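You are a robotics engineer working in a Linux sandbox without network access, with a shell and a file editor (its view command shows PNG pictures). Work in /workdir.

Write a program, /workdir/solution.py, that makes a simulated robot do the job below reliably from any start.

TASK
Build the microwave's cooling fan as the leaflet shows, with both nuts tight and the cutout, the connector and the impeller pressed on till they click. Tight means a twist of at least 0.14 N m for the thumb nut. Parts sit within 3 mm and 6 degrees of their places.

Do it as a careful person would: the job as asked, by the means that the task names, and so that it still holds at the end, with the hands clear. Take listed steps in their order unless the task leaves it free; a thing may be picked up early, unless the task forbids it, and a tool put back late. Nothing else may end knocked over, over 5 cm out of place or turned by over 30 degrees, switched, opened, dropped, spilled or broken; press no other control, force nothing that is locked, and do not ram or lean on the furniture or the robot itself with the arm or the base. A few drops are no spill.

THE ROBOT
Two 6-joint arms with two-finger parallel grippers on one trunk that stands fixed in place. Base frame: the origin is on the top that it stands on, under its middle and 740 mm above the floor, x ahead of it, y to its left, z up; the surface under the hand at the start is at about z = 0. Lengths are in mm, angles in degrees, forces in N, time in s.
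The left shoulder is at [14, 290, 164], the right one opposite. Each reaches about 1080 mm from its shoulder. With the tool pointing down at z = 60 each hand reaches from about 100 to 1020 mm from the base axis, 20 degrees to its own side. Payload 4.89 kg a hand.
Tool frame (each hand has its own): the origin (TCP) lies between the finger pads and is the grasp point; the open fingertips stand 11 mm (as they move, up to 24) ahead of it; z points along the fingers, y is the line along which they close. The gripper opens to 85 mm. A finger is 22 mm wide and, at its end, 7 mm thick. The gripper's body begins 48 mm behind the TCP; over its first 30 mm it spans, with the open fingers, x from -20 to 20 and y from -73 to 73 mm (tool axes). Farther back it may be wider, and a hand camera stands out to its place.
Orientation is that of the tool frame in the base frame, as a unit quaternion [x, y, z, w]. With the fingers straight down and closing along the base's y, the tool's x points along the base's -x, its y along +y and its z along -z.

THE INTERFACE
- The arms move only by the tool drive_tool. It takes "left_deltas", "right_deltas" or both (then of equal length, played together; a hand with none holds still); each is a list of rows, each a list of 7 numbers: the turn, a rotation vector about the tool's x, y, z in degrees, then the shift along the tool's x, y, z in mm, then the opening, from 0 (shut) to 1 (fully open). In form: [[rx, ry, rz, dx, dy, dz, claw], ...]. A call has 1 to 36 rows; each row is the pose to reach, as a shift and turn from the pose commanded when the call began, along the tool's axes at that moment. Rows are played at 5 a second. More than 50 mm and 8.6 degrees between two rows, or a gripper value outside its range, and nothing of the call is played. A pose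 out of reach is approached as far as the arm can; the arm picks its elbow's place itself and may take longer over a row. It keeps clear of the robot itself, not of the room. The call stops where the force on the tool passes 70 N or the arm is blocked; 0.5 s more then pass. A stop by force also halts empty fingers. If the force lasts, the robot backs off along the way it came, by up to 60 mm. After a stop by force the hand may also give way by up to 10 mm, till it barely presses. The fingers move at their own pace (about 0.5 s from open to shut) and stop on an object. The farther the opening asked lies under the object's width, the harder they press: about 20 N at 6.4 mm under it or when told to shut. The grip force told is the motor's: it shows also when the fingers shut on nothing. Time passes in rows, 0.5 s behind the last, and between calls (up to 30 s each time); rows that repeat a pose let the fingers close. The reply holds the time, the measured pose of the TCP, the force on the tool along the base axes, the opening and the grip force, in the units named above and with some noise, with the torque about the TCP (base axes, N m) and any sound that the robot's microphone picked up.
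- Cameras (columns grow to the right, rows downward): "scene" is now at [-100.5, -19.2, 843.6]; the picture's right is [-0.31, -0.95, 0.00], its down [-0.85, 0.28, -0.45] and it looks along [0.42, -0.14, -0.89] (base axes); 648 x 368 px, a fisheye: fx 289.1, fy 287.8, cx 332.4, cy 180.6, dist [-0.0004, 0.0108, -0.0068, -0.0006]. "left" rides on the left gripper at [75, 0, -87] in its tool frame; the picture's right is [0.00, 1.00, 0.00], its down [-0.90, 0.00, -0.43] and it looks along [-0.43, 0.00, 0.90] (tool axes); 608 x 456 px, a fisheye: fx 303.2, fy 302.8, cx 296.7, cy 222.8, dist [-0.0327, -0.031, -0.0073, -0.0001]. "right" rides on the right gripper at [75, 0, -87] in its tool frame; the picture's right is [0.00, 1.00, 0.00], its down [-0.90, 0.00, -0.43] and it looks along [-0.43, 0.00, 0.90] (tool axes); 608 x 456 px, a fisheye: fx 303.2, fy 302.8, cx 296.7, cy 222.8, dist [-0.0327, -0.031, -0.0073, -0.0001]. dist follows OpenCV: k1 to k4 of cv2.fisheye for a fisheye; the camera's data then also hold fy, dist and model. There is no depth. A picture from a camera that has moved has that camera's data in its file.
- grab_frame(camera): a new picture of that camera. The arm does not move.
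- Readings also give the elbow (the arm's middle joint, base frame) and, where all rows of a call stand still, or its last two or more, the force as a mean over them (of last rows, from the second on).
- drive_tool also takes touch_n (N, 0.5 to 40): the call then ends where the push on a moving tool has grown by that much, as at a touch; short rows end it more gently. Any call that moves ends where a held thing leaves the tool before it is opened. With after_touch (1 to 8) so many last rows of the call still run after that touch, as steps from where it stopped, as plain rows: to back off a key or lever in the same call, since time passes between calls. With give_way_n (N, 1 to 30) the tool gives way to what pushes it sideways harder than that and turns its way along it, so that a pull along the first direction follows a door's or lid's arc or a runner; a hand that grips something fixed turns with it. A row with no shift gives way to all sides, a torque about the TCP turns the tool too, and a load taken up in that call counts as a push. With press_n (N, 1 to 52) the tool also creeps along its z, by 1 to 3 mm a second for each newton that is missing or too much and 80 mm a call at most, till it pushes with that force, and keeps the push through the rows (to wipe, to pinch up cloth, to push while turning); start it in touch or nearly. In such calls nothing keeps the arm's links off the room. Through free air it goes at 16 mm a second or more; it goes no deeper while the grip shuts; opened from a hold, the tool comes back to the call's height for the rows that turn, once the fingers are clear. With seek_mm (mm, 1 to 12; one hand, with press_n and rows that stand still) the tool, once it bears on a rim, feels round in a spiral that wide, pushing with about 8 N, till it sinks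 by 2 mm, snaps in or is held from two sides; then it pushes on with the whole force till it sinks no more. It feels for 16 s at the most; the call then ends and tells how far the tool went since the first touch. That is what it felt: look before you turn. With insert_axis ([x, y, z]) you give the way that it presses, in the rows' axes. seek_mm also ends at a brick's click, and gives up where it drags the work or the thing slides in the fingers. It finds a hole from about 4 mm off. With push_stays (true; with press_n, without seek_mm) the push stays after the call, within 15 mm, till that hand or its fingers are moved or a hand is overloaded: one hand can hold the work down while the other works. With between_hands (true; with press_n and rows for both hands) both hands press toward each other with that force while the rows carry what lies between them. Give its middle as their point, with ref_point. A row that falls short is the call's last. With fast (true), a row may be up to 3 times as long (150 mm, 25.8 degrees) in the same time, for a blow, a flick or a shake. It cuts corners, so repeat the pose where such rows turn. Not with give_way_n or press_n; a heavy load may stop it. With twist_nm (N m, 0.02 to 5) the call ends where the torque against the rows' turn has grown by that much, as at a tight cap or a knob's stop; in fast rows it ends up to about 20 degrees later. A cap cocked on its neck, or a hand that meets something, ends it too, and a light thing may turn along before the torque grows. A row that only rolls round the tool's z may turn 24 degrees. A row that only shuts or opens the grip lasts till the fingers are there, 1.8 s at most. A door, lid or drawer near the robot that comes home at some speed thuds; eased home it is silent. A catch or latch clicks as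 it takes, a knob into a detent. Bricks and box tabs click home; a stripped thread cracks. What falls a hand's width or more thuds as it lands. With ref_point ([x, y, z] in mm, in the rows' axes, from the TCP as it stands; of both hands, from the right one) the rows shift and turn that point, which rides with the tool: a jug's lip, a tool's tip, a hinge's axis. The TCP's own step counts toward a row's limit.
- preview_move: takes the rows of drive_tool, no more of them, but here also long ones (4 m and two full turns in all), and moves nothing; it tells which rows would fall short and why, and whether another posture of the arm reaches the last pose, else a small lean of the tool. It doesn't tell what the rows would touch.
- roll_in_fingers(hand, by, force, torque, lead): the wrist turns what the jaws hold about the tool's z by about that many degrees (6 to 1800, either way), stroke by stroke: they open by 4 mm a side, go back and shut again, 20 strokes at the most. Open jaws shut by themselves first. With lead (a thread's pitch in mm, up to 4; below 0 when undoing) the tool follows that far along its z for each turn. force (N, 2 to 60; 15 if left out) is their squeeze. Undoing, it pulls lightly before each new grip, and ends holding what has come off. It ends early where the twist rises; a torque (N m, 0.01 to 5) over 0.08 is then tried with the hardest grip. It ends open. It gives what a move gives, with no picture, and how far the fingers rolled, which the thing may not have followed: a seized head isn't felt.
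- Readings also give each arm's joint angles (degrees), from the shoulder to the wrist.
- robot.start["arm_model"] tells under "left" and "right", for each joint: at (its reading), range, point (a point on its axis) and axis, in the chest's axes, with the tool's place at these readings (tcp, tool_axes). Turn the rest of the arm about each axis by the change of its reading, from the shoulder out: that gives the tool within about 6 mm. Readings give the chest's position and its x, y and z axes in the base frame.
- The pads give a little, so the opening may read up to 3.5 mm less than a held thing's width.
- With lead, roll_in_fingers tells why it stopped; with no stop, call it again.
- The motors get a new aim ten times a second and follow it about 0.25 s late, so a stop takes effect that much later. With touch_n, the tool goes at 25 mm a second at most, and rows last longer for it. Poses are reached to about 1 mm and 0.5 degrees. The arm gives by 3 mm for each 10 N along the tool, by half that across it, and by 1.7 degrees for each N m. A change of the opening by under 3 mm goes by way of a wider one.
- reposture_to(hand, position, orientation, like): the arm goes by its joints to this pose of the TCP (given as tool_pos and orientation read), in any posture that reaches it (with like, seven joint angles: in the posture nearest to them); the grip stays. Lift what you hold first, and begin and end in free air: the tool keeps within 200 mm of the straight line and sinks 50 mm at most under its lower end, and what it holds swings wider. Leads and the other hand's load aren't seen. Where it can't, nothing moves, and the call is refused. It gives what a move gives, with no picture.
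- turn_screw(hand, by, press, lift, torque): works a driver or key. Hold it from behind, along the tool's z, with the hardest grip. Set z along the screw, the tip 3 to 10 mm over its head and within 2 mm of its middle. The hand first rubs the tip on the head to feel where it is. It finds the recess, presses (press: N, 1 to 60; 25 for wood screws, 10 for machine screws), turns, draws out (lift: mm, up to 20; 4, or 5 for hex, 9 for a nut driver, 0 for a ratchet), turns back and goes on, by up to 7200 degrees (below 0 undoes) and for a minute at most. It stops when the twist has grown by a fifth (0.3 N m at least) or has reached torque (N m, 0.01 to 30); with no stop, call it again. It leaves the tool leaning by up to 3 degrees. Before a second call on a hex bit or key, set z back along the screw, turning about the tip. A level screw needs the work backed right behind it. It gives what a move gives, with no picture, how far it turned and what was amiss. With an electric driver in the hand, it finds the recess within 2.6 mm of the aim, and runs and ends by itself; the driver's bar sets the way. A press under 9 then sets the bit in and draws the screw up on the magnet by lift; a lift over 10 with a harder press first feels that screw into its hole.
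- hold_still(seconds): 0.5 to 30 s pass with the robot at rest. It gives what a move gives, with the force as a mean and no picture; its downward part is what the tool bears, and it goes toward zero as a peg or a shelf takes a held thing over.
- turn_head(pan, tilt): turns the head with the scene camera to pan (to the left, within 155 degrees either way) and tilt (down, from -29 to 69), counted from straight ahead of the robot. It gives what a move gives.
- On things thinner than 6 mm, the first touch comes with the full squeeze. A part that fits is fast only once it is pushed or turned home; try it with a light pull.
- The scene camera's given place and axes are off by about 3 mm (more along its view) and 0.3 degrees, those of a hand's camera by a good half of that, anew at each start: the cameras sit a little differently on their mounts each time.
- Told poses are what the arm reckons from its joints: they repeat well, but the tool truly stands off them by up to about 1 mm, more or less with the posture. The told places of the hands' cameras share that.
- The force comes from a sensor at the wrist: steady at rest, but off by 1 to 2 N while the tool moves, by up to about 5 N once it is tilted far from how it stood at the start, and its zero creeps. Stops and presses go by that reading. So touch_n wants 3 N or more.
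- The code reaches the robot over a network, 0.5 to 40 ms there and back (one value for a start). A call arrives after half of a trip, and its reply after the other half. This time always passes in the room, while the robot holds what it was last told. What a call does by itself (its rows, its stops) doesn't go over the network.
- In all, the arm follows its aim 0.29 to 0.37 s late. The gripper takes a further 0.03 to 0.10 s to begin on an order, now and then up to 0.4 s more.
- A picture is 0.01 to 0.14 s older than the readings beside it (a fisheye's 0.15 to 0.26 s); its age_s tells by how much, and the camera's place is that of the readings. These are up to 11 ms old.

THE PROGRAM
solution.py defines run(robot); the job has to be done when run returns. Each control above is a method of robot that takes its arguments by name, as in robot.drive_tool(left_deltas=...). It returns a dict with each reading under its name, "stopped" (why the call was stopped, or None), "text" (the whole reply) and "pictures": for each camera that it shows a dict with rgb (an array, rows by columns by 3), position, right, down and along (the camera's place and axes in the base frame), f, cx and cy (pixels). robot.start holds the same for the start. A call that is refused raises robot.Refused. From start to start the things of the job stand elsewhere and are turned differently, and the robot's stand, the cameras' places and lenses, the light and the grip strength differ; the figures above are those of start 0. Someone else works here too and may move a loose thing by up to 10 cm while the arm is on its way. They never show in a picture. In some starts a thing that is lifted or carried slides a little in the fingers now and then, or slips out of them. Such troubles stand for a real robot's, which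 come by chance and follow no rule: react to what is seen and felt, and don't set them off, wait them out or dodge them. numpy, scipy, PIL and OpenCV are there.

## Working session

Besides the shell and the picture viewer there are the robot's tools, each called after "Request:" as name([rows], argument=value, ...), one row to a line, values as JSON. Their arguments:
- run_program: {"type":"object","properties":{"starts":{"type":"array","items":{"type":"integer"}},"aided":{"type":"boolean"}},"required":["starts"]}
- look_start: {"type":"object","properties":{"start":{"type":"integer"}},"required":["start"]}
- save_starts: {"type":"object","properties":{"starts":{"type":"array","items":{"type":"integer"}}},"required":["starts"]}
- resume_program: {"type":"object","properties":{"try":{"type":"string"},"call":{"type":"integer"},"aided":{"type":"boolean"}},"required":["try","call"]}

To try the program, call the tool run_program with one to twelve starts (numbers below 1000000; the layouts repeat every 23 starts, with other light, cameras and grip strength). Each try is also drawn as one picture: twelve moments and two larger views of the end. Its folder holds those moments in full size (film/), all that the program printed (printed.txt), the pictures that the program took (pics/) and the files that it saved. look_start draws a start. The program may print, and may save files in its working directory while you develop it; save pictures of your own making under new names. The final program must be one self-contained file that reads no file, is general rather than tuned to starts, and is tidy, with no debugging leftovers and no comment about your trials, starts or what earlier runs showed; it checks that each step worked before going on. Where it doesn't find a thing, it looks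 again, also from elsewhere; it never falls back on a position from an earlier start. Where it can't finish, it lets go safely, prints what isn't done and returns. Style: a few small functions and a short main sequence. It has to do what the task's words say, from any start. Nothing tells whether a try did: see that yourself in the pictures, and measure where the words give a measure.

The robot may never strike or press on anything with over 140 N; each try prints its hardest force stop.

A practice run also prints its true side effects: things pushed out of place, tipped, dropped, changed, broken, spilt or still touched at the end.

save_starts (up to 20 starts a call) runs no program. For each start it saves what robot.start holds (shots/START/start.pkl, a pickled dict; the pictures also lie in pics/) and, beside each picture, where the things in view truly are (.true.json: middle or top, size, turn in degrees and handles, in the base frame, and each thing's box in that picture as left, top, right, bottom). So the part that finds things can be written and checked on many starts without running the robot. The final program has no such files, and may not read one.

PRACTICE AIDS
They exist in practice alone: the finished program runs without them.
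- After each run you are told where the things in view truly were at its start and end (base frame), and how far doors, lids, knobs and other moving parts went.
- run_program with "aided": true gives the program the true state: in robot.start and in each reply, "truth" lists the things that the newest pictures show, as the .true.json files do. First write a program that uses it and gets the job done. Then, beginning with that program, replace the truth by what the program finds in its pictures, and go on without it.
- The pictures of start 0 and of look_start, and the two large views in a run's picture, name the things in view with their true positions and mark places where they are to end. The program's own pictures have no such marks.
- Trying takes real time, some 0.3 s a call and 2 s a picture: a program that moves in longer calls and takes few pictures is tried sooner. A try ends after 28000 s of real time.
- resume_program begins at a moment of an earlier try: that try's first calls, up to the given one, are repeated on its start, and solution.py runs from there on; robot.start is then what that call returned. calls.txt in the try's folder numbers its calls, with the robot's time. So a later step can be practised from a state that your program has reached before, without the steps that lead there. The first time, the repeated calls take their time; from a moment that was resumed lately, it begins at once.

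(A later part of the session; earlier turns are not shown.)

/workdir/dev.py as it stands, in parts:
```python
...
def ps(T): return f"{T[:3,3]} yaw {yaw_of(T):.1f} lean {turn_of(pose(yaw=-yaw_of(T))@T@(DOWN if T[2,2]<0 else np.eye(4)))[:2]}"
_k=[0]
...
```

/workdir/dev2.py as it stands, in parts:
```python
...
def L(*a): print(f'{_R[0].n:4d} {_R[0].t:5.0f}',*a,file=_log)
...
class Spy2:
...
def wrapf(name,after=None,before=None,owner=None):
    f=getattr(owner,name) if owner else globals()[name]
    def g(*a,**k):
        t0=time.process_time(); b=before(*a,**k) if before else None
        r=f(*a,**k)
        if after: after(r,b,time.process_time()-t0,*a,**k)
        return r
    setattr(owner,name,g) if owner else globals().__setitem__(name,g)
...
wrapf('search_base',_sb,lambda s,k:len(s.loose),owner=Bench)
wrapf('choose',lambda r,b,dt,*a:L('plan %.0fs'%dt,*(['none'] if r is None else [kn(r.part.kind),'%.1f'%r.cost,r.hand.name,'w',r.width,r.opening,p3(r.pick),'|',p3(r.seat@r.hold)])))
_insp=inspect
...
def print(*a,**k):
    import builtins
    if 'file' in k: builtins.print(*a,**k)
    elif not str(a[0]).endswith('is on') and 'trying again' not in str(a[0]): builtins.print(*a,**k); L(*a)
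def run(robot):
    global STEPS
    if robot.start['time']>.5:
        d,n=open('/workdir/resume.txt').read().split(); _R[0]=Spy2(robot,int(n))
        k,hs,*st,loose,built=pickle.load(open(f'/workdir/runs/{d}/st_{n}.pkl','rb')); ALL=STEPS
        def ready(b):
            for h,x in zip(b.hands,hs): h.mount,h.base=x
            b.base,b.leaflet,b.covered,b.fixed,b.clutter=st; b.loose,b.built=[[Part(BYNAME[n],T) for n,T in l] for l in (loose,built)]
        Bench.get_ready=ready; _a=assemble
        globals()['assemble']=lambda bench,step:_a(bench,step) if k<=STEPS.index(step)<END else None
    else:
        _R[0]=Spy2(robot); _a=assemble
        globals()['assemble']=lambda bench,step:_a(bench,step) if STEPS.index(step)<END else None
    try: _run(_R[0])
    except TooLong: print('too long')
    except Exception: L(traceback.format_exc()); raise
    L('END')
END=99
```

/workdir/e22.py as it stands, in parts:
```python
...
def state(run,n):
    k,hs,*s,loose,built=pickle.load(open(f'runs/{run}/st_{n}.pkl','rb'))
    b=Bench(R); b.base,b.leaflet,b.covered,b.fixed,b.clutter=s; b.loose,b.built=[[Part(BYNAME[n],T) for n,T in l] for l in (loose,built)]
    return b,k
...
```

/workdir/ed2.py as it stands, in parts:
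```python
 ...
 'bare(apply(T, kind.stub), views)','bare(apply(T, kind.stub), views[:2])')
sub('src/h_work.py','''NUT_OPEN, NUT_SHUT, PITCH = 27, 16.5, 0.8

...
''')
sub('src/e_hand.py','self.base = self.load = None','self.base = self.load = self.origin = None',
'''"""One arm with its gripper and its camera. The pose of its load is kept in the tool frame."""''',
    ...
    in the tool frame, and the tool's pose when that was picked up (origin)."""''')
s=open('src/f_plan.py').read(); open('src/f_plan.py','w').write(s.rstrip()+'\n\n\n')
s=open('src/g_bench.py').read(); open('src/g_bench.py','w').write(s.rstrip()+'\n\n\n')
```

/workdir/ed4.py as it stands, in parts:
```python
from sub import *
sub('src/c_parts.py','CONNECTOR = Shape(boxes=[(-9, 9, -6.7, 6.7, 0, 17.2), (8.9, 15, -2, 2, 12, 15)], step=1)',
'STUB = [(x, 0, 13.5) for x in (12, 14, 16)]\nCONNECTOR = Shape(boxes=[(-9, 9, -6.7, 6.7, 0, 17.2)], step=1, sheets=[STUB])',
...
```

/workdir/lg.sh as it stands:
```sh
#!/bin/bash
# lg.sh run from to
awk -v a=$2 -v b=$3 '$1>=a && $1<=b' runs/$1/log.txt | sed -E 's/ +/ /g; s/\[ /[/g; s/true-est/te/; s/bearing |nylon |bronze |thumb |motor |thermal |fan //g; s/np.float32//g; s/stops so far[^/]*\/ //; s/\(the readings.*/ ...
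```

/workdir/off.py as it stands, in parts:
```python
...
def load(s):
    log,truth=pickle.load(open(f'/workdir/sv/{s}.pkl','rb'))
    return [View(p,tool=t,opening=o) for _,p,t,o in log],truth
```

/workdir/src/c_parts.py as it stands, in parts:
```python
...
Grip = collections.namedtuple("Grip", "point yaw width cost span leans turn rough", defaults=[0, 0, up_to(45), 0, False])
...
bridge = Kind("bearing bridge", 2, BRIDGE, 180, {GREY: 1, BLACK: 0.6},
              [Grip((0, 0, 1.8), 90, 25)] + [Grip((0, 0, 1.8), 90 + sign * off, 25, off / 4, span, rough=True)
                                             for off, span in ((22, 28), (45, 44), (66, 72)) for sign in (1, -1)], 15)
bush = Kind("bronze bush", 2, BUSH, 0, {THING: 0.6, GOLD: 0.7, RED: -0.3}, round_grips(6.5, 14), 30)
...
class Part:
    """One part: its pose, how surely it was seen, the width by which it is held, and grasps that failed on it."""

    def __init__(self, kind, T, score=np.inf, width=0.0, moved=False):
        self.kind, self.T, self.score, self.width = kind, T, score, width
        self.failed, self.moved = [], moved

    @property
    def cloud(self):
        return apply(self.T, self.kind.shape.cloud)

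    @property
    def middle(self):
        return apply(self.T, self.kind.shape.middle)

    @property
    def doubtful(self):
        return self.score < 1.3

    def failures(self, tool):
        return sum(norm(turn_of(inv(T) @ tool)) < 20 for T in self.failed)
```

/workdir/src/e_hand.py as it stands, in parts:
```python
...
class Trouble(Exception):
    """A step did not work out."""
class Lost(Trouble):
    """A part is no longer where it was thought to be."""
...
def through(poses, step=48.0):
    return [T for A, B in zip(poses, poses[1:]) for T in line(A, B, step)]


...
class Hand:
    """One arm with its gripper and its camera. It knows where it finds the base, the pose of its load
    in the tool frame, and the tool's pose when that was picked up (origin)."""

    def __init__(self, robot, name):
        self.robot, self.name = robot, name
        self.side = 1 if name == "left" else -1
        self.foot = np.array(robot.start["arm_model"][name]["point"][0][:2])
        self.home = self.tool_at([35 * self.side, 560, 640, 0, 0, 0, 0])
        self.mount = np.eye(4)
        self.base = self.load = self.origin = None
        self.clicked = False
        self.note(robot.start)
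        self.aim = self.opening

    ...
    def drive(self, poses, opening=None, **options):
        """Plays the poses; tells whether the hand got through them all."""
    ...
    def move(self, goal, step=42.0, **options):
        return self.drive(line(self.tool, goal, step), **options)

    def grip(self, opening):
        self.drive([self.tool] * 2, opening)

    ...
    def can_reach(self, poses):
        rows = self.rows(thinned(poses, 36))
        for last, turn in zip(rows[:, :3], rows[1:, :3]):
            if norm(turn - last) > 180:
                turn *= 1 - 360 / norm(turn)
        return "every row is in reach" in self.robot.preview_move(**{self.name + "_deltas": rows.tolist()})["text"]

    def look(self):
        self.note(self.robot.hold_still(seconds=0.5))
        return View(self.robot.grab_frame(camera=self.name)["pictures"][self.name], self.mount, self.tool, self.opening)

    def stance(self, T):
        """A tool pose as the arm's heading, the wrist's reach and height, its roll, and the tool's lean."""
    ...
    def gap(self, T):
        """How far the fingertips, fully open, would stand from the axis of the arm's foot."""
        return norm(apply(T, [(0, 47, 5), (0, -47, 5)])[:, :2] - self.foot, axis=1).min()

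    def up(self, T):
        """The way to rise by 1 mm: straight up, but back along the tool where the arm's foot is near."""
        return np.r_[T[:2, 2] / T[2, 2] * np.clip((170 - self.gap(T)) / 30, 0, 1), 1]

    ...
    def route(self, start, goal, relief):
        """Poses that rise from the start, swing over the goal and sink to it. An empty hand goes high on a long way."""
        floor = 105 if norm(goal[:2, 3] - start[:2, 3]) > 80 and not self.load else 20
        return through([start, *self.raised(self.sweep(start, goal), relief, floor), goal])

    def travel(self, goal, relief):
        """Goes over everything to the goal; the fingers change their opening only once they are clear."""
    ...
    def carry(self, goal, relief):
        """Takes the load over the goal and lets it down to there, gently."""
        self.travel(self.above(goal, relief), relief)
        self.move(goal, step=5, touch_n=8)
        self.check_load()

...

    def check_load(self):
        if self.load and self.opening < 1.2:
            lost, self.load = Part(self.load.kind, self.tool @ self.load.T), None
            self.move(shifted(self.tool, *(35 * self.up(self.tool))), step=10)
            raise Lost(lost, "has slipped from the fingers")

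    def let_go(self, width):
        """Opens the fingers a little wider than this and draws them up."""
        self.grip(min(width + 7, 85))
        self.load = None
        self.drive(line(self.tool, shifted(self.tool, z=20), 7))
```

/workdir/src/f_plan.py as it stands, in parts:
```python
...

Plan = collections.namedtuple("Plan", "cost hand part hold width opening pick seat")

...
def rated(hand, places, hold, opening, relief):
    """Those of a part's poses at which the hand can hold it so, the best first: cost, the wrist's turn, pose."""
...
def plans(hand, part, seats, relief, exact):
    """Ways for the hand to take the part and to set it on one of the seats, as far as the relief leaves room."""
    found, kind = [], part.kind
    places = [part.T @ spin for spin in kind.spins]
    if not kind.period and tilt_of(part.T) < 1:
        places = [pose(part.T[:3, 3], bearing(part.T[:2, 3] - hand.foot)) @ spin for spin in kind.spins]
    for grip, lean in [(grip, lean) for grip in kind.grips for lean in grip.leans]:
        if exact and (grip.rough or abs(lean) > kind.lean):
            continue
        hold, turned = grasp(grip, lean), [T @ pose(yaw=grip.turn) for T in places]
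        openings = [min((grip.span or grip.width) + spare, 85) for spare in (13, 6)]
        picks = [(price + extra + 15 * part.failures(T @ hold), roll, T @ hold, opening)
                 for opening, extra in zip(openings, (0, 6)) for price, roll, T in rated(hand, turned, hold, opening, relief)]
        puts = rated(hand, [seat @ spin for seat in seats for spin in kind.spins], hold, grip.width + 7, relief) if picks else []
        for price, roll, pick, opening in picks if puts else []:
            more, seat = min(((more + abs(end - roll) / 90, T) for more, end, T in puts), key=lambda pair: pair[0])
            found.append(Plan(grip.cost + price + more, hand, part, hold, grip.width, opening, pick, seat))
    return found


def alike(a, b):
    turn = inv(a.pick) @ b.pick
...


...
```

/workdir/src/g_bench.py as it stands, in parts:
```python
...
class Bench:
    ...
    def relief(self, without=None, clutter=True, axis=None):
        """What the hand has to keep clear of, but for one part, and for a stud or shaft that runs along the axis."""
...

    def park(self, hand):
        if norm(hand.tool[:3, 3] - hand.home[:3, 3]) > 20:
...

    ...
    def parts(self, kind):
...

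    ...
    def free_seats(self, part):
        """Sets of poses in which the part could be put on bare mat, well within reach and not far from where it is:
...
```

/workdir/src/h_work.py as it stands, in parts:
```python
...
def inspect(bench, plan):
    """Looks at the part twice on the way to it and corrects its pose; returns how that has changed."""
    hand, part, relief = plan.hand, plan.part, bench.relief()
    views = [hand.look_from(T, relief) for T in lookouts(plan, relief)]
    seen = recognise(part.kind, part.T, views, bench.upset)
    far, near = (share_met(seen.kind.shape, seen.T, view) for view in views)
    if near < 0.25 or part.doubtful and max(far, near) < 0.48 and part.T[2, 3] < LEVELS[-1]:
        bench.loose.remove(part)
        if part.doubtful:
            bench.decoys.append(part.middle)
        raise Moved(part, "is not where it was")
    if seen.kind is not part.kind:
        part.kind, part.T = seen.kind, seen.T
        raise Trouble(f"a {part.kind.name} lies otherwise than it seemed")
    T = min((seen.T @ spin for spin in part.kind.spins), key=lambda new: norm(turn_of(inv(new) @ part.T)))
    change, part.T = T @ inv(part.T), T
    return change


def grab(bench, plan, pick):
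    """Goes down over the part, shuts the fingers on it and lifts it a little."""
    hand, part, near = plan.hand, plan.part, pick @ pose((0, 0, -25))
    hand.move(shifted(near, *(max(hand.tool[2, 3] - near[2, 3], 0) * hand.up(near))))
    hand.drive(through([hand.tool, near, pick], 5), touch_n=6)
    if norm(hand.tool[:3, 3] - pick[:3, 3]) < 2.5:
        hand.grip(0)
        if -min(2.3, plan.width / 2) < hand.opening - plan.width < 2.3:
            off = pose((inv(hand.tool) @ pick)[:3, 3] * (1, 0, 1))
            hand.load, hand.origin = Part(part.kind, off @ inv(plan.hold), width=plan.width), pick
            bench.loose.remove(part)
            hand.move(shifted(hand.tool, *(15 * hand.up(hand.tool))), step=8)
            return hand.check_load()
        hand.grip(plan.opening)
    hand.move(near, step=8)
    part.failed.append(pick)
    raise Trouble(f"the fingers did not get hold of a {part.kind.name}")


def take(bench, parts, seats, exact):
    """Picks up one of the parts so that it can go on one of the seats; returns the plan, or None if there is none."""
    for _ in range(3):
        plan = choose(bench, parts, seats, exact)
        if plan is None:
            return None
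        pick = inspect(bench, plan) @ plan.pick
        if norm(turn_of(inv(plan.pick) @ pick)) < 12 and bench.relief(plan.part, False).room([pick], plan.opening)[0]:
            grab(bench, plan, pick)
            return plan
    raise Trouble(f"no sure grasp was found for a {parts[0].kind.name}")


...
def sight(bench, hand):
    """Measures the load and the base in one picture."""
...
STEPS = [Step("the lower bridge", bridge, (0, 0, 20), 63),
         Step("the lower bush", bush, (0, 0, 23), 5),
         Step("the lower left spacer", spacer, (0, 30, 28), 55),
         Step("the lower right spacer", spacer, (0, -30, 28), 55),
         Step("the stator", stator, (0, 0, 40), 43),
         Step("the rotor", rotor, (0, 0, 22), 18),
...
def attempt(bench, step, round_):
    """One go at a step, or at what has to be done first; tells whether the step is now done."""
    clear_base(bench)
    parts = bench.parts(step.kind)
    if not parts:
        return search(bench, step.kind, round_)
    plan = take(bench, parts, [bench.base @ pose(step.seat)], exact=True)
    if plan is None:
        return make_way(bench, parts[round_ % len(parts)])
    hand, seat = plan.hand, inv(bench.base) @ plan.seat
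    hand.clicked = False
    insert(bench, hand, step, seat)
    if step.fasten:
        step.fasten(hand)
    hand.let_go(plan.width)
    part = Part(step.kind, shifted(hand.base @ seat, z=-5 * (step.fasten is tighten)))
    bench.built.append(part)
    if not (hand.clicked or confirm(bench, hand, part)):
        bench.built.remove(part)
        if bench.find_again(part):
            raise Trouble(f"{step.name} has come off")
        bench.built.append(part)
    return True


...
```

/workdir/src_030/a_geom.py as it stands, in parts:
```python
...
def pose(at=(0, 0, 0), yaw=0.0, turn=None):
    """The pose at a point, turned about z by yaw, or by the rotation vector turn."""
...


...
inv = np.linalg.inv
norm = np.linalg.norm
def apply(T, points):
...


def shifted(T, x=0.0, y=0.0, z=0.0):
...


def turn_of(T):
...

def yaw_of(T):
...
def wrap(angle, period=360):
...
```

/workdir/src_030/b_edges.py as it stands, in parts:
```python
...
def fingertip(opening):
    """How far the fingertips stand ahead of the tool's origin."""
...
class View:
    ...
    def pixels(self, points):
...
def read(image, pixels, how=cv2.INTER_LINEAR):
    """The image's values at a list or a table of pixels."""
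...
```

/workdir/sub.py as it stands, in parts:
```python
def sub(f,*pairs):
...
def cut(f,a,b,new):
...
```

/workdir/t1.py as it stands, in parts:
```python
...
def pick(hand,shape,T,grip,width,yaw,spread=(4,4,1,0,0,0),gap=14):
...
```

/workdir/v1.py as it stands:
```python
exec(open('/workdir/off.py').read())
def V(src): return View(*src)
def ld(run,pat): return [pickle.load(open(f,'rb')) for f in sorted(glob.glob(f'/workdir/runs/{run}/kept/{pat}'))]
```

```bash
cd /workdir; python3 pic.py 032_start96 254 265 3 0.8; cp v/w.png v/w96.png; python3 pic.py 032_start93 255 292 3 0.7; cp v/w.png v/w93.png; sed -n '262,264p' runs/032_start96/calls.txt | cut -c1-400; cat pic.py
```

```text
262 442.6 s drive_tool
263 444.9 s drive_tool
264 446.2 s drive_tool
import sys,glob,os,cv2,numpy as np
# pic.py run from to [cols] [scale]: the pictures grabbed between these calls
R='runs/'+sys.argv[1]; a,b=int(sys.argv[2]),int(sys.argv[3]); n=int(sys.argv[4]) if len(sys.argv)>4 else 3; k=float(sys.argv[5]) if len(sys.argv)>5 else .66
calls=[int(l.split()[0]) for l in open(R+'/calls.txt') if 'grab_frame' in l]
pics=sorted([f for f in glob.glob(R+'/pics/*.png') if not os.path.basename(f).startswith('000')],key=lambda f:int(os.path.basename(f).split('_')[0]))
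ims=[]
for c,f in zip(calls[-len(pics):],pics):
    if a<=c<=b: im=cv2.resize(cv2.imread(f)[::-1,::-1],None,fx=k,fy=k,interpolation=cv2.INTER_AREA); cv2.putText(im,str(c),(3,14),0,.5,(0,255,255)); ims.append(im)
while len(ims)%n and len(ims)>n: ims.append(0*ims[0])
cv2.imwrite('v/w.png',np.vstack([np.hstack(ims[i:i+n]) for i in range(0,len(ims),n)]))
```

View /workdir/v/w96.png

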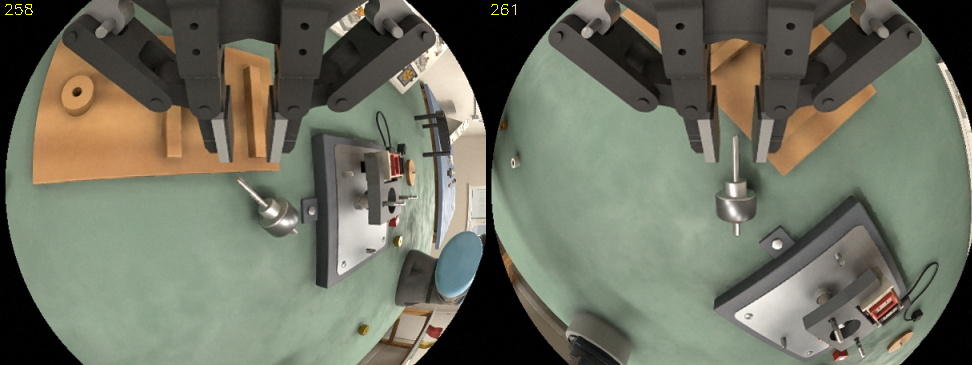

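View /workdir/v/w93.png

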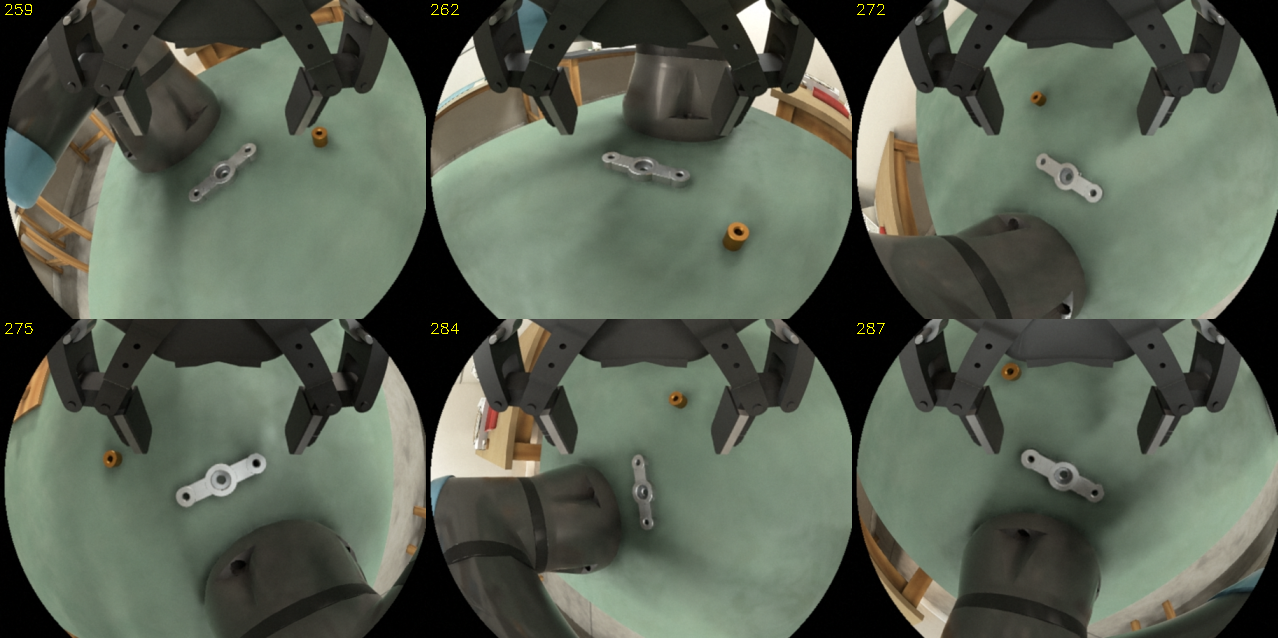

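```bash
cd /workdir; ./lg.sh 032_start66 0 2000 200 | grep -A34 "== the connector" | head -44; cat e22.py
```

```text
 462 863 ===== the connector
 465 863 PV {"r:robot's body": 2}
 465 863 plan 0s connector 23.5 right w 13 33 [262.7 -369.4 33.6] y-40 t30.0 | [341.3 -132.2 97.6] y-0 t30.0
 472 873 seen connector [257.2 -365.2 0. ] y-66 t0.0 d [-0.9 0.2 -0. ] sh 0.74 0.67 te [-1.2 -0.8 0.4] tilt 0 dyaw 1
 475 878 shut 13.2 [262.1 -369.1 34.5] y-41 t29.6
 480 884 sight d [1.1 -0.2 -0.2] [0.1 -0.8 0. ] sh 0.66 base [0.4 0. ] te [1.5 -0.5 0.5] tilt 5 dyaw -0
 483 887 lower [-0. 0.1 7.3]
 484 888 press 7 [0.5 -0.6 -1.6] [-1.1, -4.6, 6.1] None
 485 905 > the right went: [1.3, 0.2, 0.5]
 485 905 press 7 [1.1 0.5 0.7] [0.6, -3.8, 4.0] None
 488 907 sight d [-1.1 -0. -0. ] [-0. -0.2 -0.1] sh 0.53 base [0.3 -0. ] te [0.6 -0.4 1.2] tilt 6 dyaw -0
 491 910 lower [0.1 -0.2 6.1]
 492 912 press 7 [-0.4 -0.5 -0.4] [0.2, -4.3, 5.9] None
 493 926 > the right went: [-0.4, -0.7, -5.8] / stopped in row 3 (right hand): sank
 493 926 press 7 [-0.1 -0.5 -5.7] [-0.5, -2.4, 1.4] None
 494 927 press 15 [0.1 0.2 -0.6] [-3.8, -2.6, 16.4] None
 495 929 press 22 [0.2 0.2 -0.1] [-5.7, -2.9, 23.1] None
 496 930 press 26 [0.1 0. -0.1] [-6.6, -3.5, 26.8] None
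 496 930 TROUBLE the connector has not clicked
 500 936 lower [0.5 0.3 0.7]
 512 952 near [257. -365. 8.] [('connector', '[57.3 -135.1 -0. ] y-62 t0.0', 1.18, 'te [207.7 -228.9 1.4] tilt 44 dyaw 40')] TRUTH []
 524 997 onbase 43s connector [] TRUTH [([265.0, -364.0, 10.0], 44)]
 524 997 setdown connector [57.3 -135.1 -0. ] y-62 t0.0
 525 997 plan 0s connector 6.2 right w 13 26 [57.3 -135.1 31.3] y-62 t0.0 | [335.2 -132.1 95.3] y-0 t0.0
 532 1038 seen connector [57.3 -135.1 -0. ] y-62 t0.0 d [0. 0. 0.] sh 0.02 0.06 
 532 1038 TROUBLE a connector is not where it was
 542 1057 near [57. -135. 9.] [('connector', '[269.8 -361.5 0. ] y151 t0.0', 1.26, '')] TRUTH []
 543 1057 plan 0s connector 15.6 right w 13 26 [272.4 -362.9 33.3] y-29 t15.0 | [332.3 -132.1 97.3] y180 t15.0
 550 1095 seen connector#2 [264.2 -368.1 5.1] y-22 t43.8 d [-5.7 -6.7 5.1] sh 0.69 0.79 te [-0.9 -0.2 0. ] tilt 44 dyaw -0
 550 1095 TROUBLE a connector lies otherwise than it seemed
 550 1095 plan 0s none
 550 1095 plan 0s none
 550 1095 plan 0s none
 550 1095 TROUBLE a connector cannot be reached
 590 1160 stock 61s impeller(190,-129,1,t17|1.20) shroud(317,-556,-1,t0|1.49) cutout(177,-434,0,t0|1.57) connector(266,-363,2,t26|1.34) MISSING []
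exec(open('/workdir/v1.py').read())
st=pickle.load(open('shots/0/start.pkl','rb'))
class R: start=st
def state(run,n):
    k,hs,*s,loose,built=pickle.load(open(f'runs/{run}/st_{n}.pkl','rb'))
    b=Bench(R); b.base,b.leaflet,b.covered,b.fixed,b.clutter=s; b.loose,b.built=[[Part(BYNAME[n],T) for n,T in l] for l in (loose,built)]
    return b,k
Bench.use=lambda s,h:h; feasible=lambda p,r:True
if __name__=='__main__':
    b,k=state('030_start20',448); step=STEPS[k]; part=b.parts(step.kind)[0]; print(part.T[:3,3],yaw_of(part.T),b.base[:3,3])
    seats=[b.base@pose(step.seat)]
    for cl in (True,False):
        room=b.relief(part,cl,seats[0])
        for h in b.hands:
            for p in sorted(plans(h,part,seats,room,True),key=lambda p:p.cost)[:6]: print(cl,h.name,'%.1f'%p.cost,p.opening,ps(p.pick),'|',ps(p.seat@p.hold))
```

```bash
cd /workdir; python3 pic.py 032_start66 466 490 2 1.0; ls runs/032_start66/fits | tail -12; ls runs/032_start66/kept | tail -14; ls runs/032_start66/film
```

```text
036_seen.png
037_held.png
038_put.png
039_seen.png
040_held.png
041_held.png
042_seen.png
043_seen.png
044_seen.png
045_seen.png
046_seen.png
047_seen.png
0542_near.pkl
0550_seen.pkl
0590_stock.pkl
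0590_survey.pkl
0599_near.pkl
0608_near.pkl
0616_seen.pkl
0636_near.pkl
0648_onbase.pkl
0656_seen.pkl
0664_seen.pkl
0708_stock.pkl
0708_survey.pkl
0710_seen.pkl
00_0s.png
01_46s.png
02_94s.png
03_169s.png
04_237s.png
05_334s.png
06_478s.png
07_664s.png
08_926s.png
09_1091s.png
10_1296s.png
11_1511s.png
```

View /workdir/v/w.png

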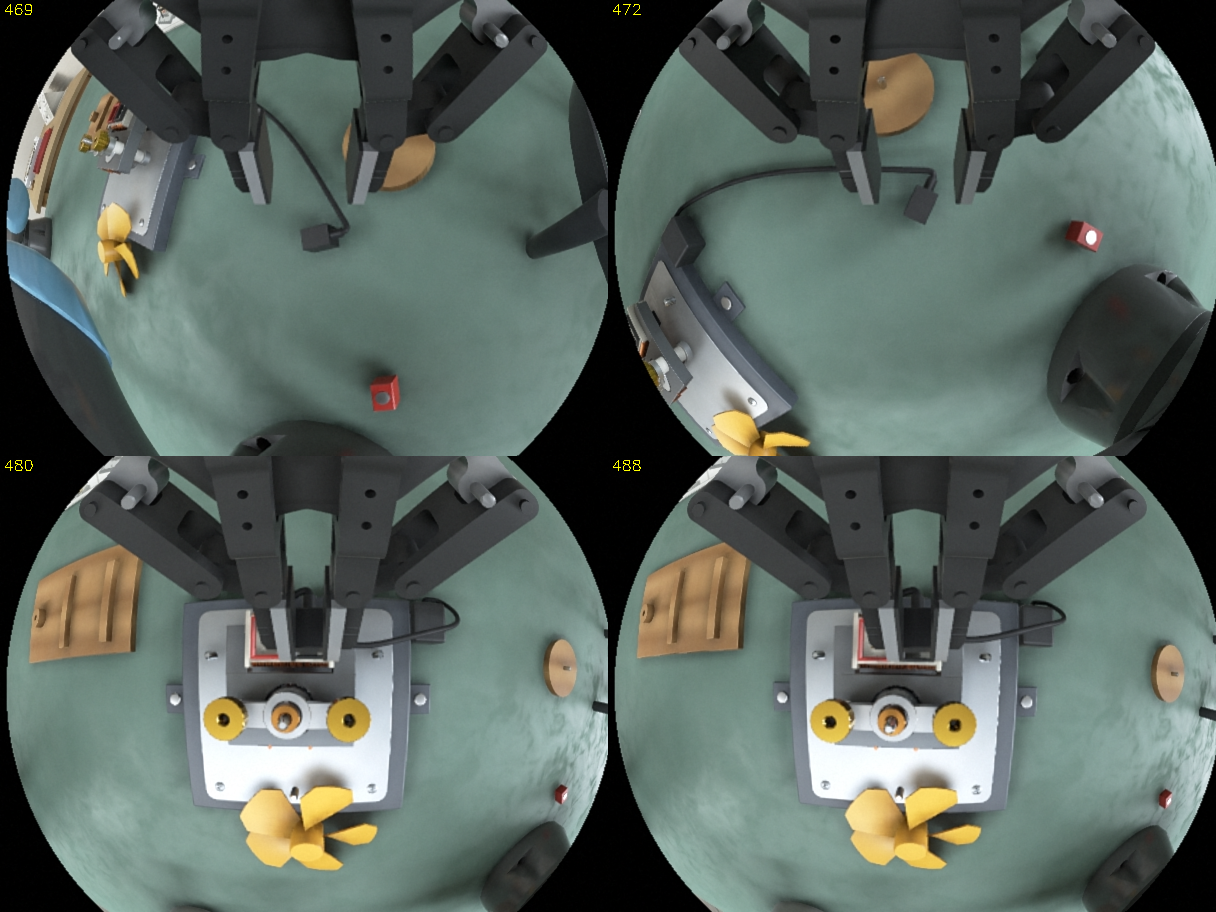

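```bash
cd /workdir; python3 -c "
import cv2,numpy as np,glob
a=cv2.imread('runs/032_start66/film/08_926s.png'); print(a.shape)
w=cv2.imread('v/w.png')
c=[cv2.resize(w[456+110:456+230,o+230:o+390],None,fx=4,fy=4,interpolation=cv2.INTER_CUBIC) for o in (0,608)]
c=np.hstack(c); c=(255*(c/255.)**.6).astype('uint8')
a=cv2.resize(a,(c.shape[1],int(a.shape[0]*c.shape[1]/a.shape[1])))
cv2.imwrite('v/w2.png',np.vstack([c,a]))"; for s in 94 98 99 100 101 104 106; do ./lg.sh 032_start$s 0 2000 130 | sed -n '/== the connector/,/== the cutout/p' | grep -E "plan|sight|lower|press|snap" | head -8; done
```

```text
(400, 640, 3)
 471 846 plan 0s connector 9.1 right w 13 26 [372.6 -124.3 31.3] y17 t0.0 | [336.9 68.1 95.3] y-180 t0.0
 486 870 sight d [-0.3 0.3 0. ] [0. -0.1 0.1] sh 0.61 base [-0.3 -0.2] te [1.3 0.4 0.5] tilt 0 dyaw -1
 489 873 > heard: snap / stopped in row 3 (right hand): touch
 489 873 lower [-0.6 0.6 0. ]
 404 708 plan 0s connector 8.6 right w 13 26 [372.5 -124. 31.3] y118 t0.0 | [335.2 67.8 95.3] y0 t0.0
 419 731 sight d [0.4 -1.1 -0. ] [-0. -0.5 -0.3] sh 0.65 base [0.3 0.1] te [0.4 1.1 1. ] tilt 1 dyaw -0
 422 734 lower [0.3 0.2 3.4]
 423 735 press 7 [0.6 -0.3 -2.8] [2.4, -3.1, 2.0] None
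 424 736 > heard: snap
 424 736 press 15 [0.1 -0.4 -1. ] [1.5, -8.3, 12.9] snap
 556 950 plan 0s connector 6.7 right w 13 26 [220.9 -204.4 31.3] y44 t0.0 | [335.7 -82.2 95.3] y0 t0.0
 570 970 sight d [-0.3 -0.7 -0. ] [-0. 0.7 -0. ] sh 0.67 base [0.1 0.1] te [-0.8 1.1 0.2] tilt 3 dyaw -0
 573 974 > heard: snap / stopped in row 3 (right hand): touch
 573 974 lower [0.6 -0.4 0.2]
 458 822 plan 0s connector 5.3 right w 13 26 [351.6 -249.1 31.3] y-41 t0.0 | [336.4 -81.8 95.3] y-0 t0.0
 472 841 sight d [-0.6 0. 0. ] [-0. -0.6 0.2] sh 0.78 base [0.1 0.3] te [-1.3 0.7 0.2] tilt 0 dyaw -1
 475 844 lower [0.9 -0.1 2.6]
 476 846 > heard: snap
 476 846 press 7 [0.1 0.3 -2.9] [2.4, 0.4, 7.0] snap
 467 884 plan 0s connector 5.3 right w 13 26 [412.4 -299.5 31.3] y49 t0.0 | [336.7 -131.1 95.3] y0 t0.0
 481 904 sight d [-0. -0.8 -0. ] [0. -0.6 -0.4] sh 0.42 base [0.3 0.1] te [-1.3 0.9 0.5] tilt 1 dyaw -0
 484 907 lower [0.1 -0.8 4.1]
 485 908 press 7 [0.1 0.4 0. ] [-1.1, -5.5, 6.0] None
 486 913 > the right went: [0.9, -1.6, -4.0] / heard: snap / stopped in row 3 (right hand): sank
 486 913 press 7 [1. -1.5 -4.4] [0.4, 0.0, 1.2] snap
 450 812 plan 0s connector 5.5 right w 13 26 [374.5 -424.5 31.3] y56 t0.0 | [337.2 -231.8 95.3] y-0 t0.0
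 464 831 sight d [-1.3 -0.1 -0. ] [0. -0.3 -0.4] sh 0.67 base [0.5 0.2] te [-1.8 0.3 0.3] tilt 0 dyaw 0
 467 834 lower [-0.1 0.5 3.1]
 468 835 > heard: snap
 468 835 press 7 [-0.2 -0.3 -2.9] [-0.5, -3.0, 1.2] snap
 418 741 plan 0s connector 4.9 left w 13 26 [453.1 132.5 31.3] y-16 t0.0 | [336.3 67.7 95.3] y0 t0.0
 432 760 sight d [-0.9 -0.1 0. ] [0. -0.7 -0. ] sh 0.66 base [0.1 -0.2] te [-1. 0.3 0.9] tilt 1 dyaw -1
 435 763 lower [-0.6 -0. 4.3]
 436 764 press 7 [0.7 0.3 -1. ] [0.6, 1.9, 5.5] None
 437 766 > the left went: [0.4, 0.6, -3.6] / heard: snap / stopped in row 3 (left hand): sank
 437 766 press 7 [0.2 0.6 -3.6] [-0.1, -0.4, 1.0] snap
```

View /workdir/v/w2.png

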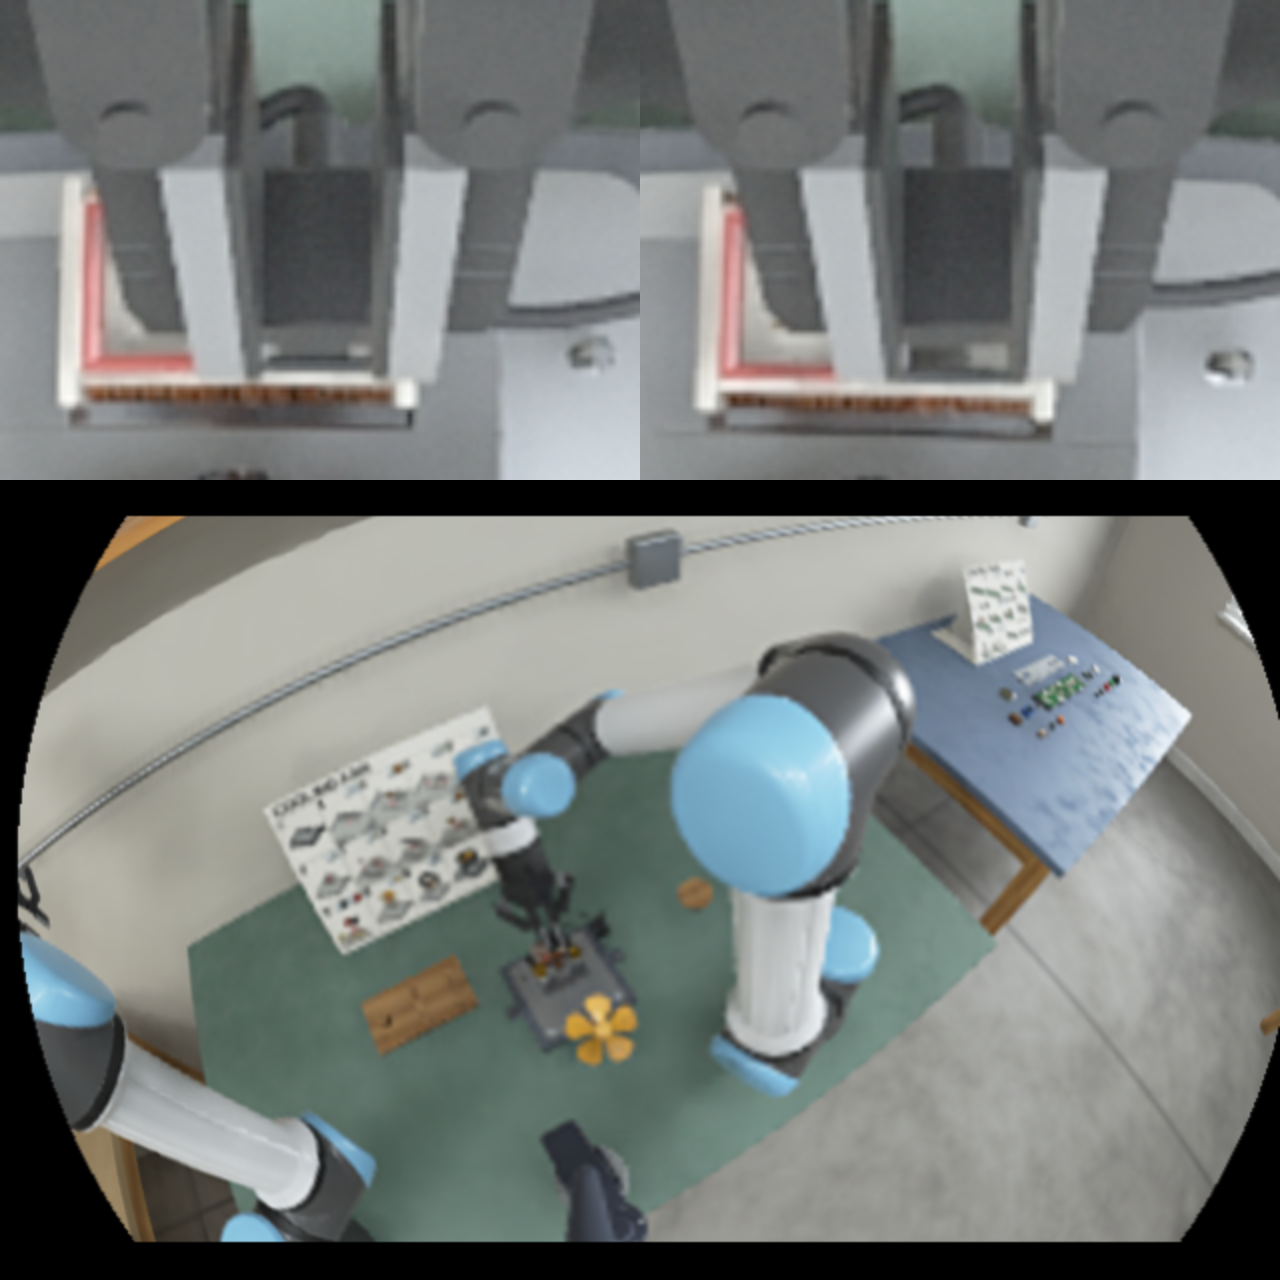

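```bash
cd /workdir; cat > e30.py <<'E'
exec(open('/workdir/e22.py').read().split("if __name__")[0])
b,k=state('032_start93',253); part=b.parts(bridge)[0]; print(part.T[:3,3],yaw_of(part.T))
for seats in b.free_seats(part):
    room=b.relief(part,True,seats[0])
    for h in b.hands:
        seen=[]
        for p in sorted(plans(h,part,seats,room,False),key=lambda p:p.cost):
            if any(alike(p,q) and abs(yaw_of(p.pick)-yaw_of(q.pick))<5 for q in seen): continue
            seen.append(p); print(h.name,'%.1f'%p.cost,p.opening,ps(p.pick),'off',round(wrap(yaw_of(p.pick)-yaw_of(part.T)-90,180)),h.stance(p.pick).round(),round(h.gap(p.pick)))
E
OMP_NUM_THREADS=1 python3 e30.py | head -30; grep -h "plan.*bridge" runs/032_start94/log.txt runs/031_start95/log.txt runs/031_start97/log.txt runs/024_start1/log.txt | cut -c1-170 | head -20; python3 tab2.py 1 2 3 5 20 | cut -c1-420
```

```text
[118.84 296.87  -0.  ] 112.56969017217472
left 36.7 85 [123.09 292.84  27.95] yaw -43.4 lean [-0. 30.] off -66 [-23. 222. 238. -20.  -0.  30.  -0.] 131
left 38.3 85 [123.09 292.84  27.95] yaw 136.6 lean [  0. -30.] off -66 [-23. 222. 238. 160.   0. -30.  -0.] 131
left 39.0 85 [118.69 291.01  27.95] yaw -91.4 lean [-0. 30.] off 66 [-46. 219. 238. -45.  -0.  30.  -0.] 126
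left 40.0 85 [118.54 284.96  26.44] yaw -91.4 lean [-0. 45.] off 66 [-55. 281. 198. -37.  -0.  45.  -0.] 131
left 40.0 85 [118.69 291.01  27.95] yaw 88.6 lean [  0. -30.] off 66 [-46. 219. 238. 135.   0. -30.  -0.] 126
left 40.1 85 [127.49 288.68  26.44] yaw -43.4 lean [-0. 45.] off -66 [-27. 285. 198. -16.  -0.  45.  -0.] 136
left 40.7 57 [129.85 292.33  26.44] yaw -22.4 lean [-0. 45.] off -45 [-14. 267. 198.  -9.  -0.  45.  -0.] 118
left 41.1 57 [124.25 294.63  27.95] yaw -22.4 lean [-0. 30.] off -45 [-11. 207. 238. -11.  -0.  30.  -0.] 114
left 42.9 57 [114.29 285.86  26.44] yaw -112.4 lean [-0. 45.] off 45 [-65. 260. 198. -47.  -0.  45.  -0.] 114
left 44.3 57 [116.6  291.45  27.95] yaw -112.4 lean [-0. 30.] off 45 [-54. 200. 238. -59.  -0.  30.  -0.] 109
left 44.5 57 [116.6  291.45  27.95] yaw 67.6 lean [  0. -30.] off 45 [-54. 200. 238. 121.   0. -30.  -0.] 109
  65   115 plan 0s bridge 11.3 left w 25 38 [115.5  36.4  25.6] y-111 t0.0 | [295.8  79.5  45.6] y-90 t0.0
 276   439 plan 0s bridge 41.6 left w 25 57 [ 95.1 290.3  26.4] y-60 t45.0 | [ 396.9 -288.5   26.4] y105 t45.0
 299   472 plan 0s bridge 32.9 left w 25 41 [102.1 298.   27.9] y113 t30.0 | [ 396.4 -295.4   27.9] y-52 t30.0
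 319   516 plan 0s bridge 8.3 right w 25 38 [ 400.  -300.    25.6] y150 t0.0 | [295.8  79.5  93.6] y90 t0.0
  65   112 plan 0s bridge 28.9 left w 25 38 [183.6 240.8  27.7] y-53 t15.0 | [ 294.6 -118.4   47.7] y90 t15.0
 274   455 plan 0s bridge 19.2 left w 25 38 [112.6 277.3  27.9] y-95 t30.0 | [380.  334.1  27.9] y-90 t30.0
 292   484 plan 0s bridge 7.9 left w 25 38 [380.  340.   25.6] y-90 t0.0 | [ 294.6 -121.2   93.6] y-90 t0.0
  66   148 plan 0s bridge 12.3 right w 25 38 [254.9  62.2  25.6] y42 t0.0 | [ 294.2 -120.3   45.6] y90 t0.0
 263   451 plan 0s bridge 30.3 left w 25 41 [ 76.1 281.1  27.9] y-111 t30.0 | [359.2 314.2  27.9] y-98 t30.0
 281   481 plan 0s bridge 8.4 left w 25 38 [360.  320.   25.6] y-120 t0.0 | [ 294.2 -120.3   93.6] y-90 t0.0
  60    98 plan 0s bearing bridge 27.8 left w 25 38 [237.8 230.2  27.7] y-2 t15.0 | [ 295.3 -116.5   47.7] y90 t15.0
 246   385 plan 0s bearing bridge 34.7 left w 25 57 [114.  288.   26.4] y-112 t45.0 | [456.9 348.5  26.4] y-105 t45.0
 263   410 plan 0s bearing bridge 8.4 left w 25 38 [460.  360.   25.6] y30 t0.0 | [ 295.3 -119.3   93.6] y-90 t0.0
 271   420 plan 0s bearing bridge 8.7 left w 25 38 [459.7 362.1  25.6] y45 t0.0 | [ 295.3 -119.3   93.6] y-90 t0.0
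1 16 br(235,229) br(119,298) bu(409,-21) bu(209,288) SH(254,-596) IM(227,-438,z10) co(329,-354) sp(260,319) sp(391,315) sp(471,174) sp(154,-214) RO(152,27) ST(186,142,t10) cu(271,-284) nu(156,-262) nu(441,-84)
2 16 br(115,38) br(88,302) bu(497,459) bu(269,257) SH(245,-224,t78) IM(423,70,t19) co(373,-124) sp(465,138) sp(156,-42) sp(235,293) sp(297,309) RO(356,330) ST(295,414,t10) cu(410,-174) nu(254,-103) nu(114,145)
3 16 br(113,284) br(182,244) bu(534,268) SH(190,-587) IM(441,-449) leaflet(609,-116) co(415,-162) motor rest(392,102) sp(146,5) sp(406,-20) sp(207,63) sp(406,237) RO(419,119,z10) ST(306,209,t2) cu(139,-302) nu(273,-269)
5 16 br(256,63) bu(465,238) bu(187,38) SH(416,-567) IM(423,-398) leaflet(630,-121) co(373,-323) sp(146,221) sp(225,207) sp(84,-76) sp(118,163) RO(246,313) ST(177,-76,t9) cu(130,-313) nu(100,-190) nu(267,-408)
20 16 br(299,40) br(237,282) bu(473,105) bu(133,-11) SH(322,-556) IM(190,-130,t17) leaflet(645,3) co(256,-366) sp(480,-86) sp(383,-170,t1) sp(138,90) RO(209,163) ST(416,-142,t13) cu(176,-434) nu(214,43) nu(157,-276)
```

```bash
cd /workdir; cp -r src src_032; cat sub.py; cat > ed5.py <<'E'
from sub import *
sub('src/c_parts.py','''Grip((0, 0, 1.8), 90 + sign * off, 25, off / 4, span, rough=True)
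                                             for off, span in ((22, 28), (45, 44), (66, 72)) for sign in (1, -1)], 15)''',
'''Grip((0, 0, 1.8), 90 + sign * off, 25, off ** 2 / 150, span, rough=True)
                                             for off, span in ((22, 28), (45, 44), (66, 72)) for sign in (1, -1)], 15)''',
'''"""One part: its pose, how surely it was seen, the width by which it is held, and grasps that failed on it."""''',
'''"""One part: its pose, how surely it was seen, the width by which it is held, and whether it has been moved aside."""''',
'''        self.kind, self.T, self.score, self.width = kind, T, score, width
        self.failed, self.moved = [], moved
''','''        self.kind, self.T, self.score, self.width, self.moved = kind, T, score, width, moved
''','''
    def failures(self, tool):
        return sum(norm(turn_of(inv(T) @ tool)) < 20 for T in self.failed)
''','')
sub('src/e_hand.py','''    """One arm with its gripper and its camera. It knows where it finds the base, the pose of its load
    in the tool frame, and the tool's pose when that was picked up (origin)."""''',
'''    """One arm with its gripper and its camera. It knows where it finds the base, the pose of its load in the
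    tool frame, the tool's pose when that was picked up (origin), and the poses at which a grasp has failed."""''',
'''        self.clicked = False
        self.note''','''        self.clicked, self.failed = False, []
        self.note''',
'''    def check_load(self):''','''    def failures(self, tool):
        """How often a grasp has failed at about this pose."""
        offsets = [inv(T) @ tool for T in self.failed]
        return sum(norm(D[:3, 3]) < 8 and min(abs(D[1, 1]), D[2, 2]) > 0.94 for D in offsets)

    def check_load(self):''')
sub('src/f_plan.py','"cost hand part hold width opening pick seat"','"cost hand part grip hold opening pick seat"',
'''        picks = [(price + extra + 15 * part.failures(T @ hold), roll, T @ hold, opening)
                 for opening, extra in zip(openings, (0, 6)) for price, roll, T in rated(hand, turned, hold, opening, relief)]
''','''        picks = [(price + extra + 15 * failures, roll, T @ hold, opening)
                 for opening, extra in zip(openings, (0, 6)) for price, roll, T in rated(hand, turned, hold, opening, relief)
                 if (failures := hand.failures(T @ hold)) < 2]
''','hand, part, hold, grip.width, opening, pick, seat))','hand, part, grip, hold, opening, pick, seat))')
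cut('src/h_work.py','def grab(','def take(','''def shut_on(plan, pick):
    """Shuts the fingers on the part; tells whether they hold it. They reach farther as they shut,
    so over a wide span the hand begins lower and rises by stages."""
    hand, width = plan.hand, plan.grip.width
    for opening in range(plan.grip.span, int(width) + 15, -12):
        hand.move(pick @ pose((0, 0, fingertip(width) - fingertip(opening))), step=5, touch_n=6)
        hand.grip(opening)
        hand.move(pick @ pose((0, 0, (fingertip(width) - fingertip(opening - 12)) * (opening > width + 27))))
    hand.grip(0)
    if plan.grip.rough:
        return width / 2 < hand.opening < plan.opening - 3
    return -min(2.3, width / 2) < hand.opening - width < 2.3


def grab(bench, plan, pick):
    """Goes down over the part, shuts the fingers on it and lifts it a little."""
    hand, part, near = plan.hand, plan.part, pick @ pose((0, 0, -25))
    hand.move(shifted(near, *(max(hand.tool[2, 3] - near[2, 3], 0) * hand.up(near))))
    hand.drive(through([hand.tool, near, pick], 5), touch_n=6)
    blocked = norm(hand.tool[:3, 3] - pick[:3, 3]) > 2.5
    if blocked or not shut_on(plan, pick):
        hand.grip(plan.opening)
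        hand.move(near, step=8)
        hand.failed += [pick] * (2 if blocked else 1)
        raise Trouble(f"the fingers did not get hold of a {part.kind.name}")
    off = pose((inv(hand.tool) @ pick)[:3, 3] * (1, 0, 1))
    hand.load, hand.origin = Part(part.kind, off @ inv(plan.hold), width=max(plan.grip.width, hand.opening)), pick
    bench.loose.remove(part)
    hand.move(shifted(hand.tool, *(15 * hand.up(hand.tool))), step=8)
    hand.check_load()


''')
sub('src/h_work.py','''    for opening in range(plan.grip.span, int(width) + 15, -12):
        hand.move(pick @ pose((0, 0, fingertip(width) - fingertip(opening))), step=5, touch_n=6)
        hand.grip(opening)
        hand.move(pick @ pose((0, 0, (fingertip(width) - fingertip(opening - 12)) * (opening > width + 27))))
    hand.grip(0)
''','''    stages = range(plan.grip.span, int(width) + 15, -12)
    for opening in [*stages, 0]:
        if stages:
            hand.move(pick @ pose((0, 0, fingertip(width) - fingertip(opening or width))), step=5, touch_n=6)
        hand.grip(opening)
''','''        bench.loose.remove(part)
        raise Lost(part, "cannot be reached")''','''        bench.loose.remove(part)
        for hand in bench.hands:
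            hand.failed.clear()
        raise Lost(part, "cannot be reached")''','hand.let_go(plan.width)','hand.let_go(plan.grip.width)')
sub('dev2.py',"'w',r.width,","'w',r.grip.width,",
"d,n=open('/workdir/resume.txt').read().split(); _R[0]=Spy2(robot,int(n))",
"d,n=min((l.split() for l in open('/workdir/resume.txt')),key=lambda e:abs(float(next(l for l in open(f'/workdir/runs/{e[0]}/calls.txt') if l.split()[0]==e[1]).split()[1])-robot.start['time'])); _R[0]=Spy2(robot,int(n))",
"k<=STEPS.index(step)<END else None","k<=STEPS.index(step)<min(END,k+MORE) else None","END=99","END=99; MORE=99")
E
python3 ed5.py; cat > dev5.py <<'E'
MORE=1
_B=[None]
wrapf('insert',None,lambda bench,*a:_B.__setitem__(0,bench))
def side():
    b=_B[0]; h=b.hands[0]; rel=b.relief(); tgt=apply(b.base,(50,-11,55))
    for at in ((110,250,130),(70,300,150),(20,330,170)):
        p=apply(b.base,at); z=tgt+(0,0,-45)-p; z/=norm(z); y=np.cross(z,(0,0,1.)); y/=norm(y); T=np.eye(4); T[:3,:3]=np.stack([np.cross(y,z),y,z],1); T[:3,3]=p
        for T in (T,):
            if h.can_reach(h.route(h.tool,T,rel)):
                h.travel(T,rel); v=h.look(); u=v.pixels(tgt).astype(int); _k[0]+=1
                cv2.imwrite(f'fits/side{_k[0]}.png',cv2.resize(cv2.getRectSubPix(v.image,(240,180),tuple(map(float,u))),None,fx=3,fy=3,interpolation=cv2.INTER_CUBIC)[::-1,::-1,::-1].clip(0,255).astype(np.uint8)); return
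    L('no side view')
_ins=insert
def insert(bench,hand,step,seat):
    if step.kind is not connector: return _ins(bench,hand,step,seat)
    _B[0]=bench; os.makedirs('fits',exist_ok=True)
    hand.carry(shifted(hand.base @ seat, z=step.entry + 12) @ inv(hand.load.T), bench.relief())
    sight(bench,hand); side()
    for off in ((0,0,90),(0,45,70),(60,0,30)):
        hand.move(shifted(hand.base @ seat, z=off[2]) @ inv(hand.load.T),touch_n=8)
        hand.move(shifted(hand.base @ seat, *off) @ inv(hand.load.T),touch_n=8); L('via',off,_R[0].last[hand.name+'_wrist_force']); side()
        hand.move(shifted(hand.base @ seat, z=step.entry + 12) @ inv(hand.load.T),step=20); sight(bench,hand); side()
    bench.park(bench.hands[0])
    return _ins(bench,hand,step,seat)
E
printf "032_start66 462\n032_start93 253\n032_start96 227\n" > resume.txt; ./mk.sh dev.py dev2.py dev5.py; ls runs/032_start66/st_462.pkl runs/032_start93/st_253.pkl runs/032_start96/st_227.pkl
```

```text
def sub(f,*pairs):
    f='/workdir/'+f; s=open(f).read()
    for a,b in zip(pairs[::2],pairs[1::2]):
        assert a in s,(f,a); s=s.replace(a,b)
    open(f,'w').write(s)
def cut(f,a,b,new):
    f='/workdir/'+f; s=open(f).read(); i=s.index(a); j=s.index(b,i) if b else len(s); open(f,'w').write(s[:i]+new+s[j:])
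runs/032_start66/st_462.pkl
runs/032_start93/st_253.pkl
runs/032_start96/st_227.pkl
```

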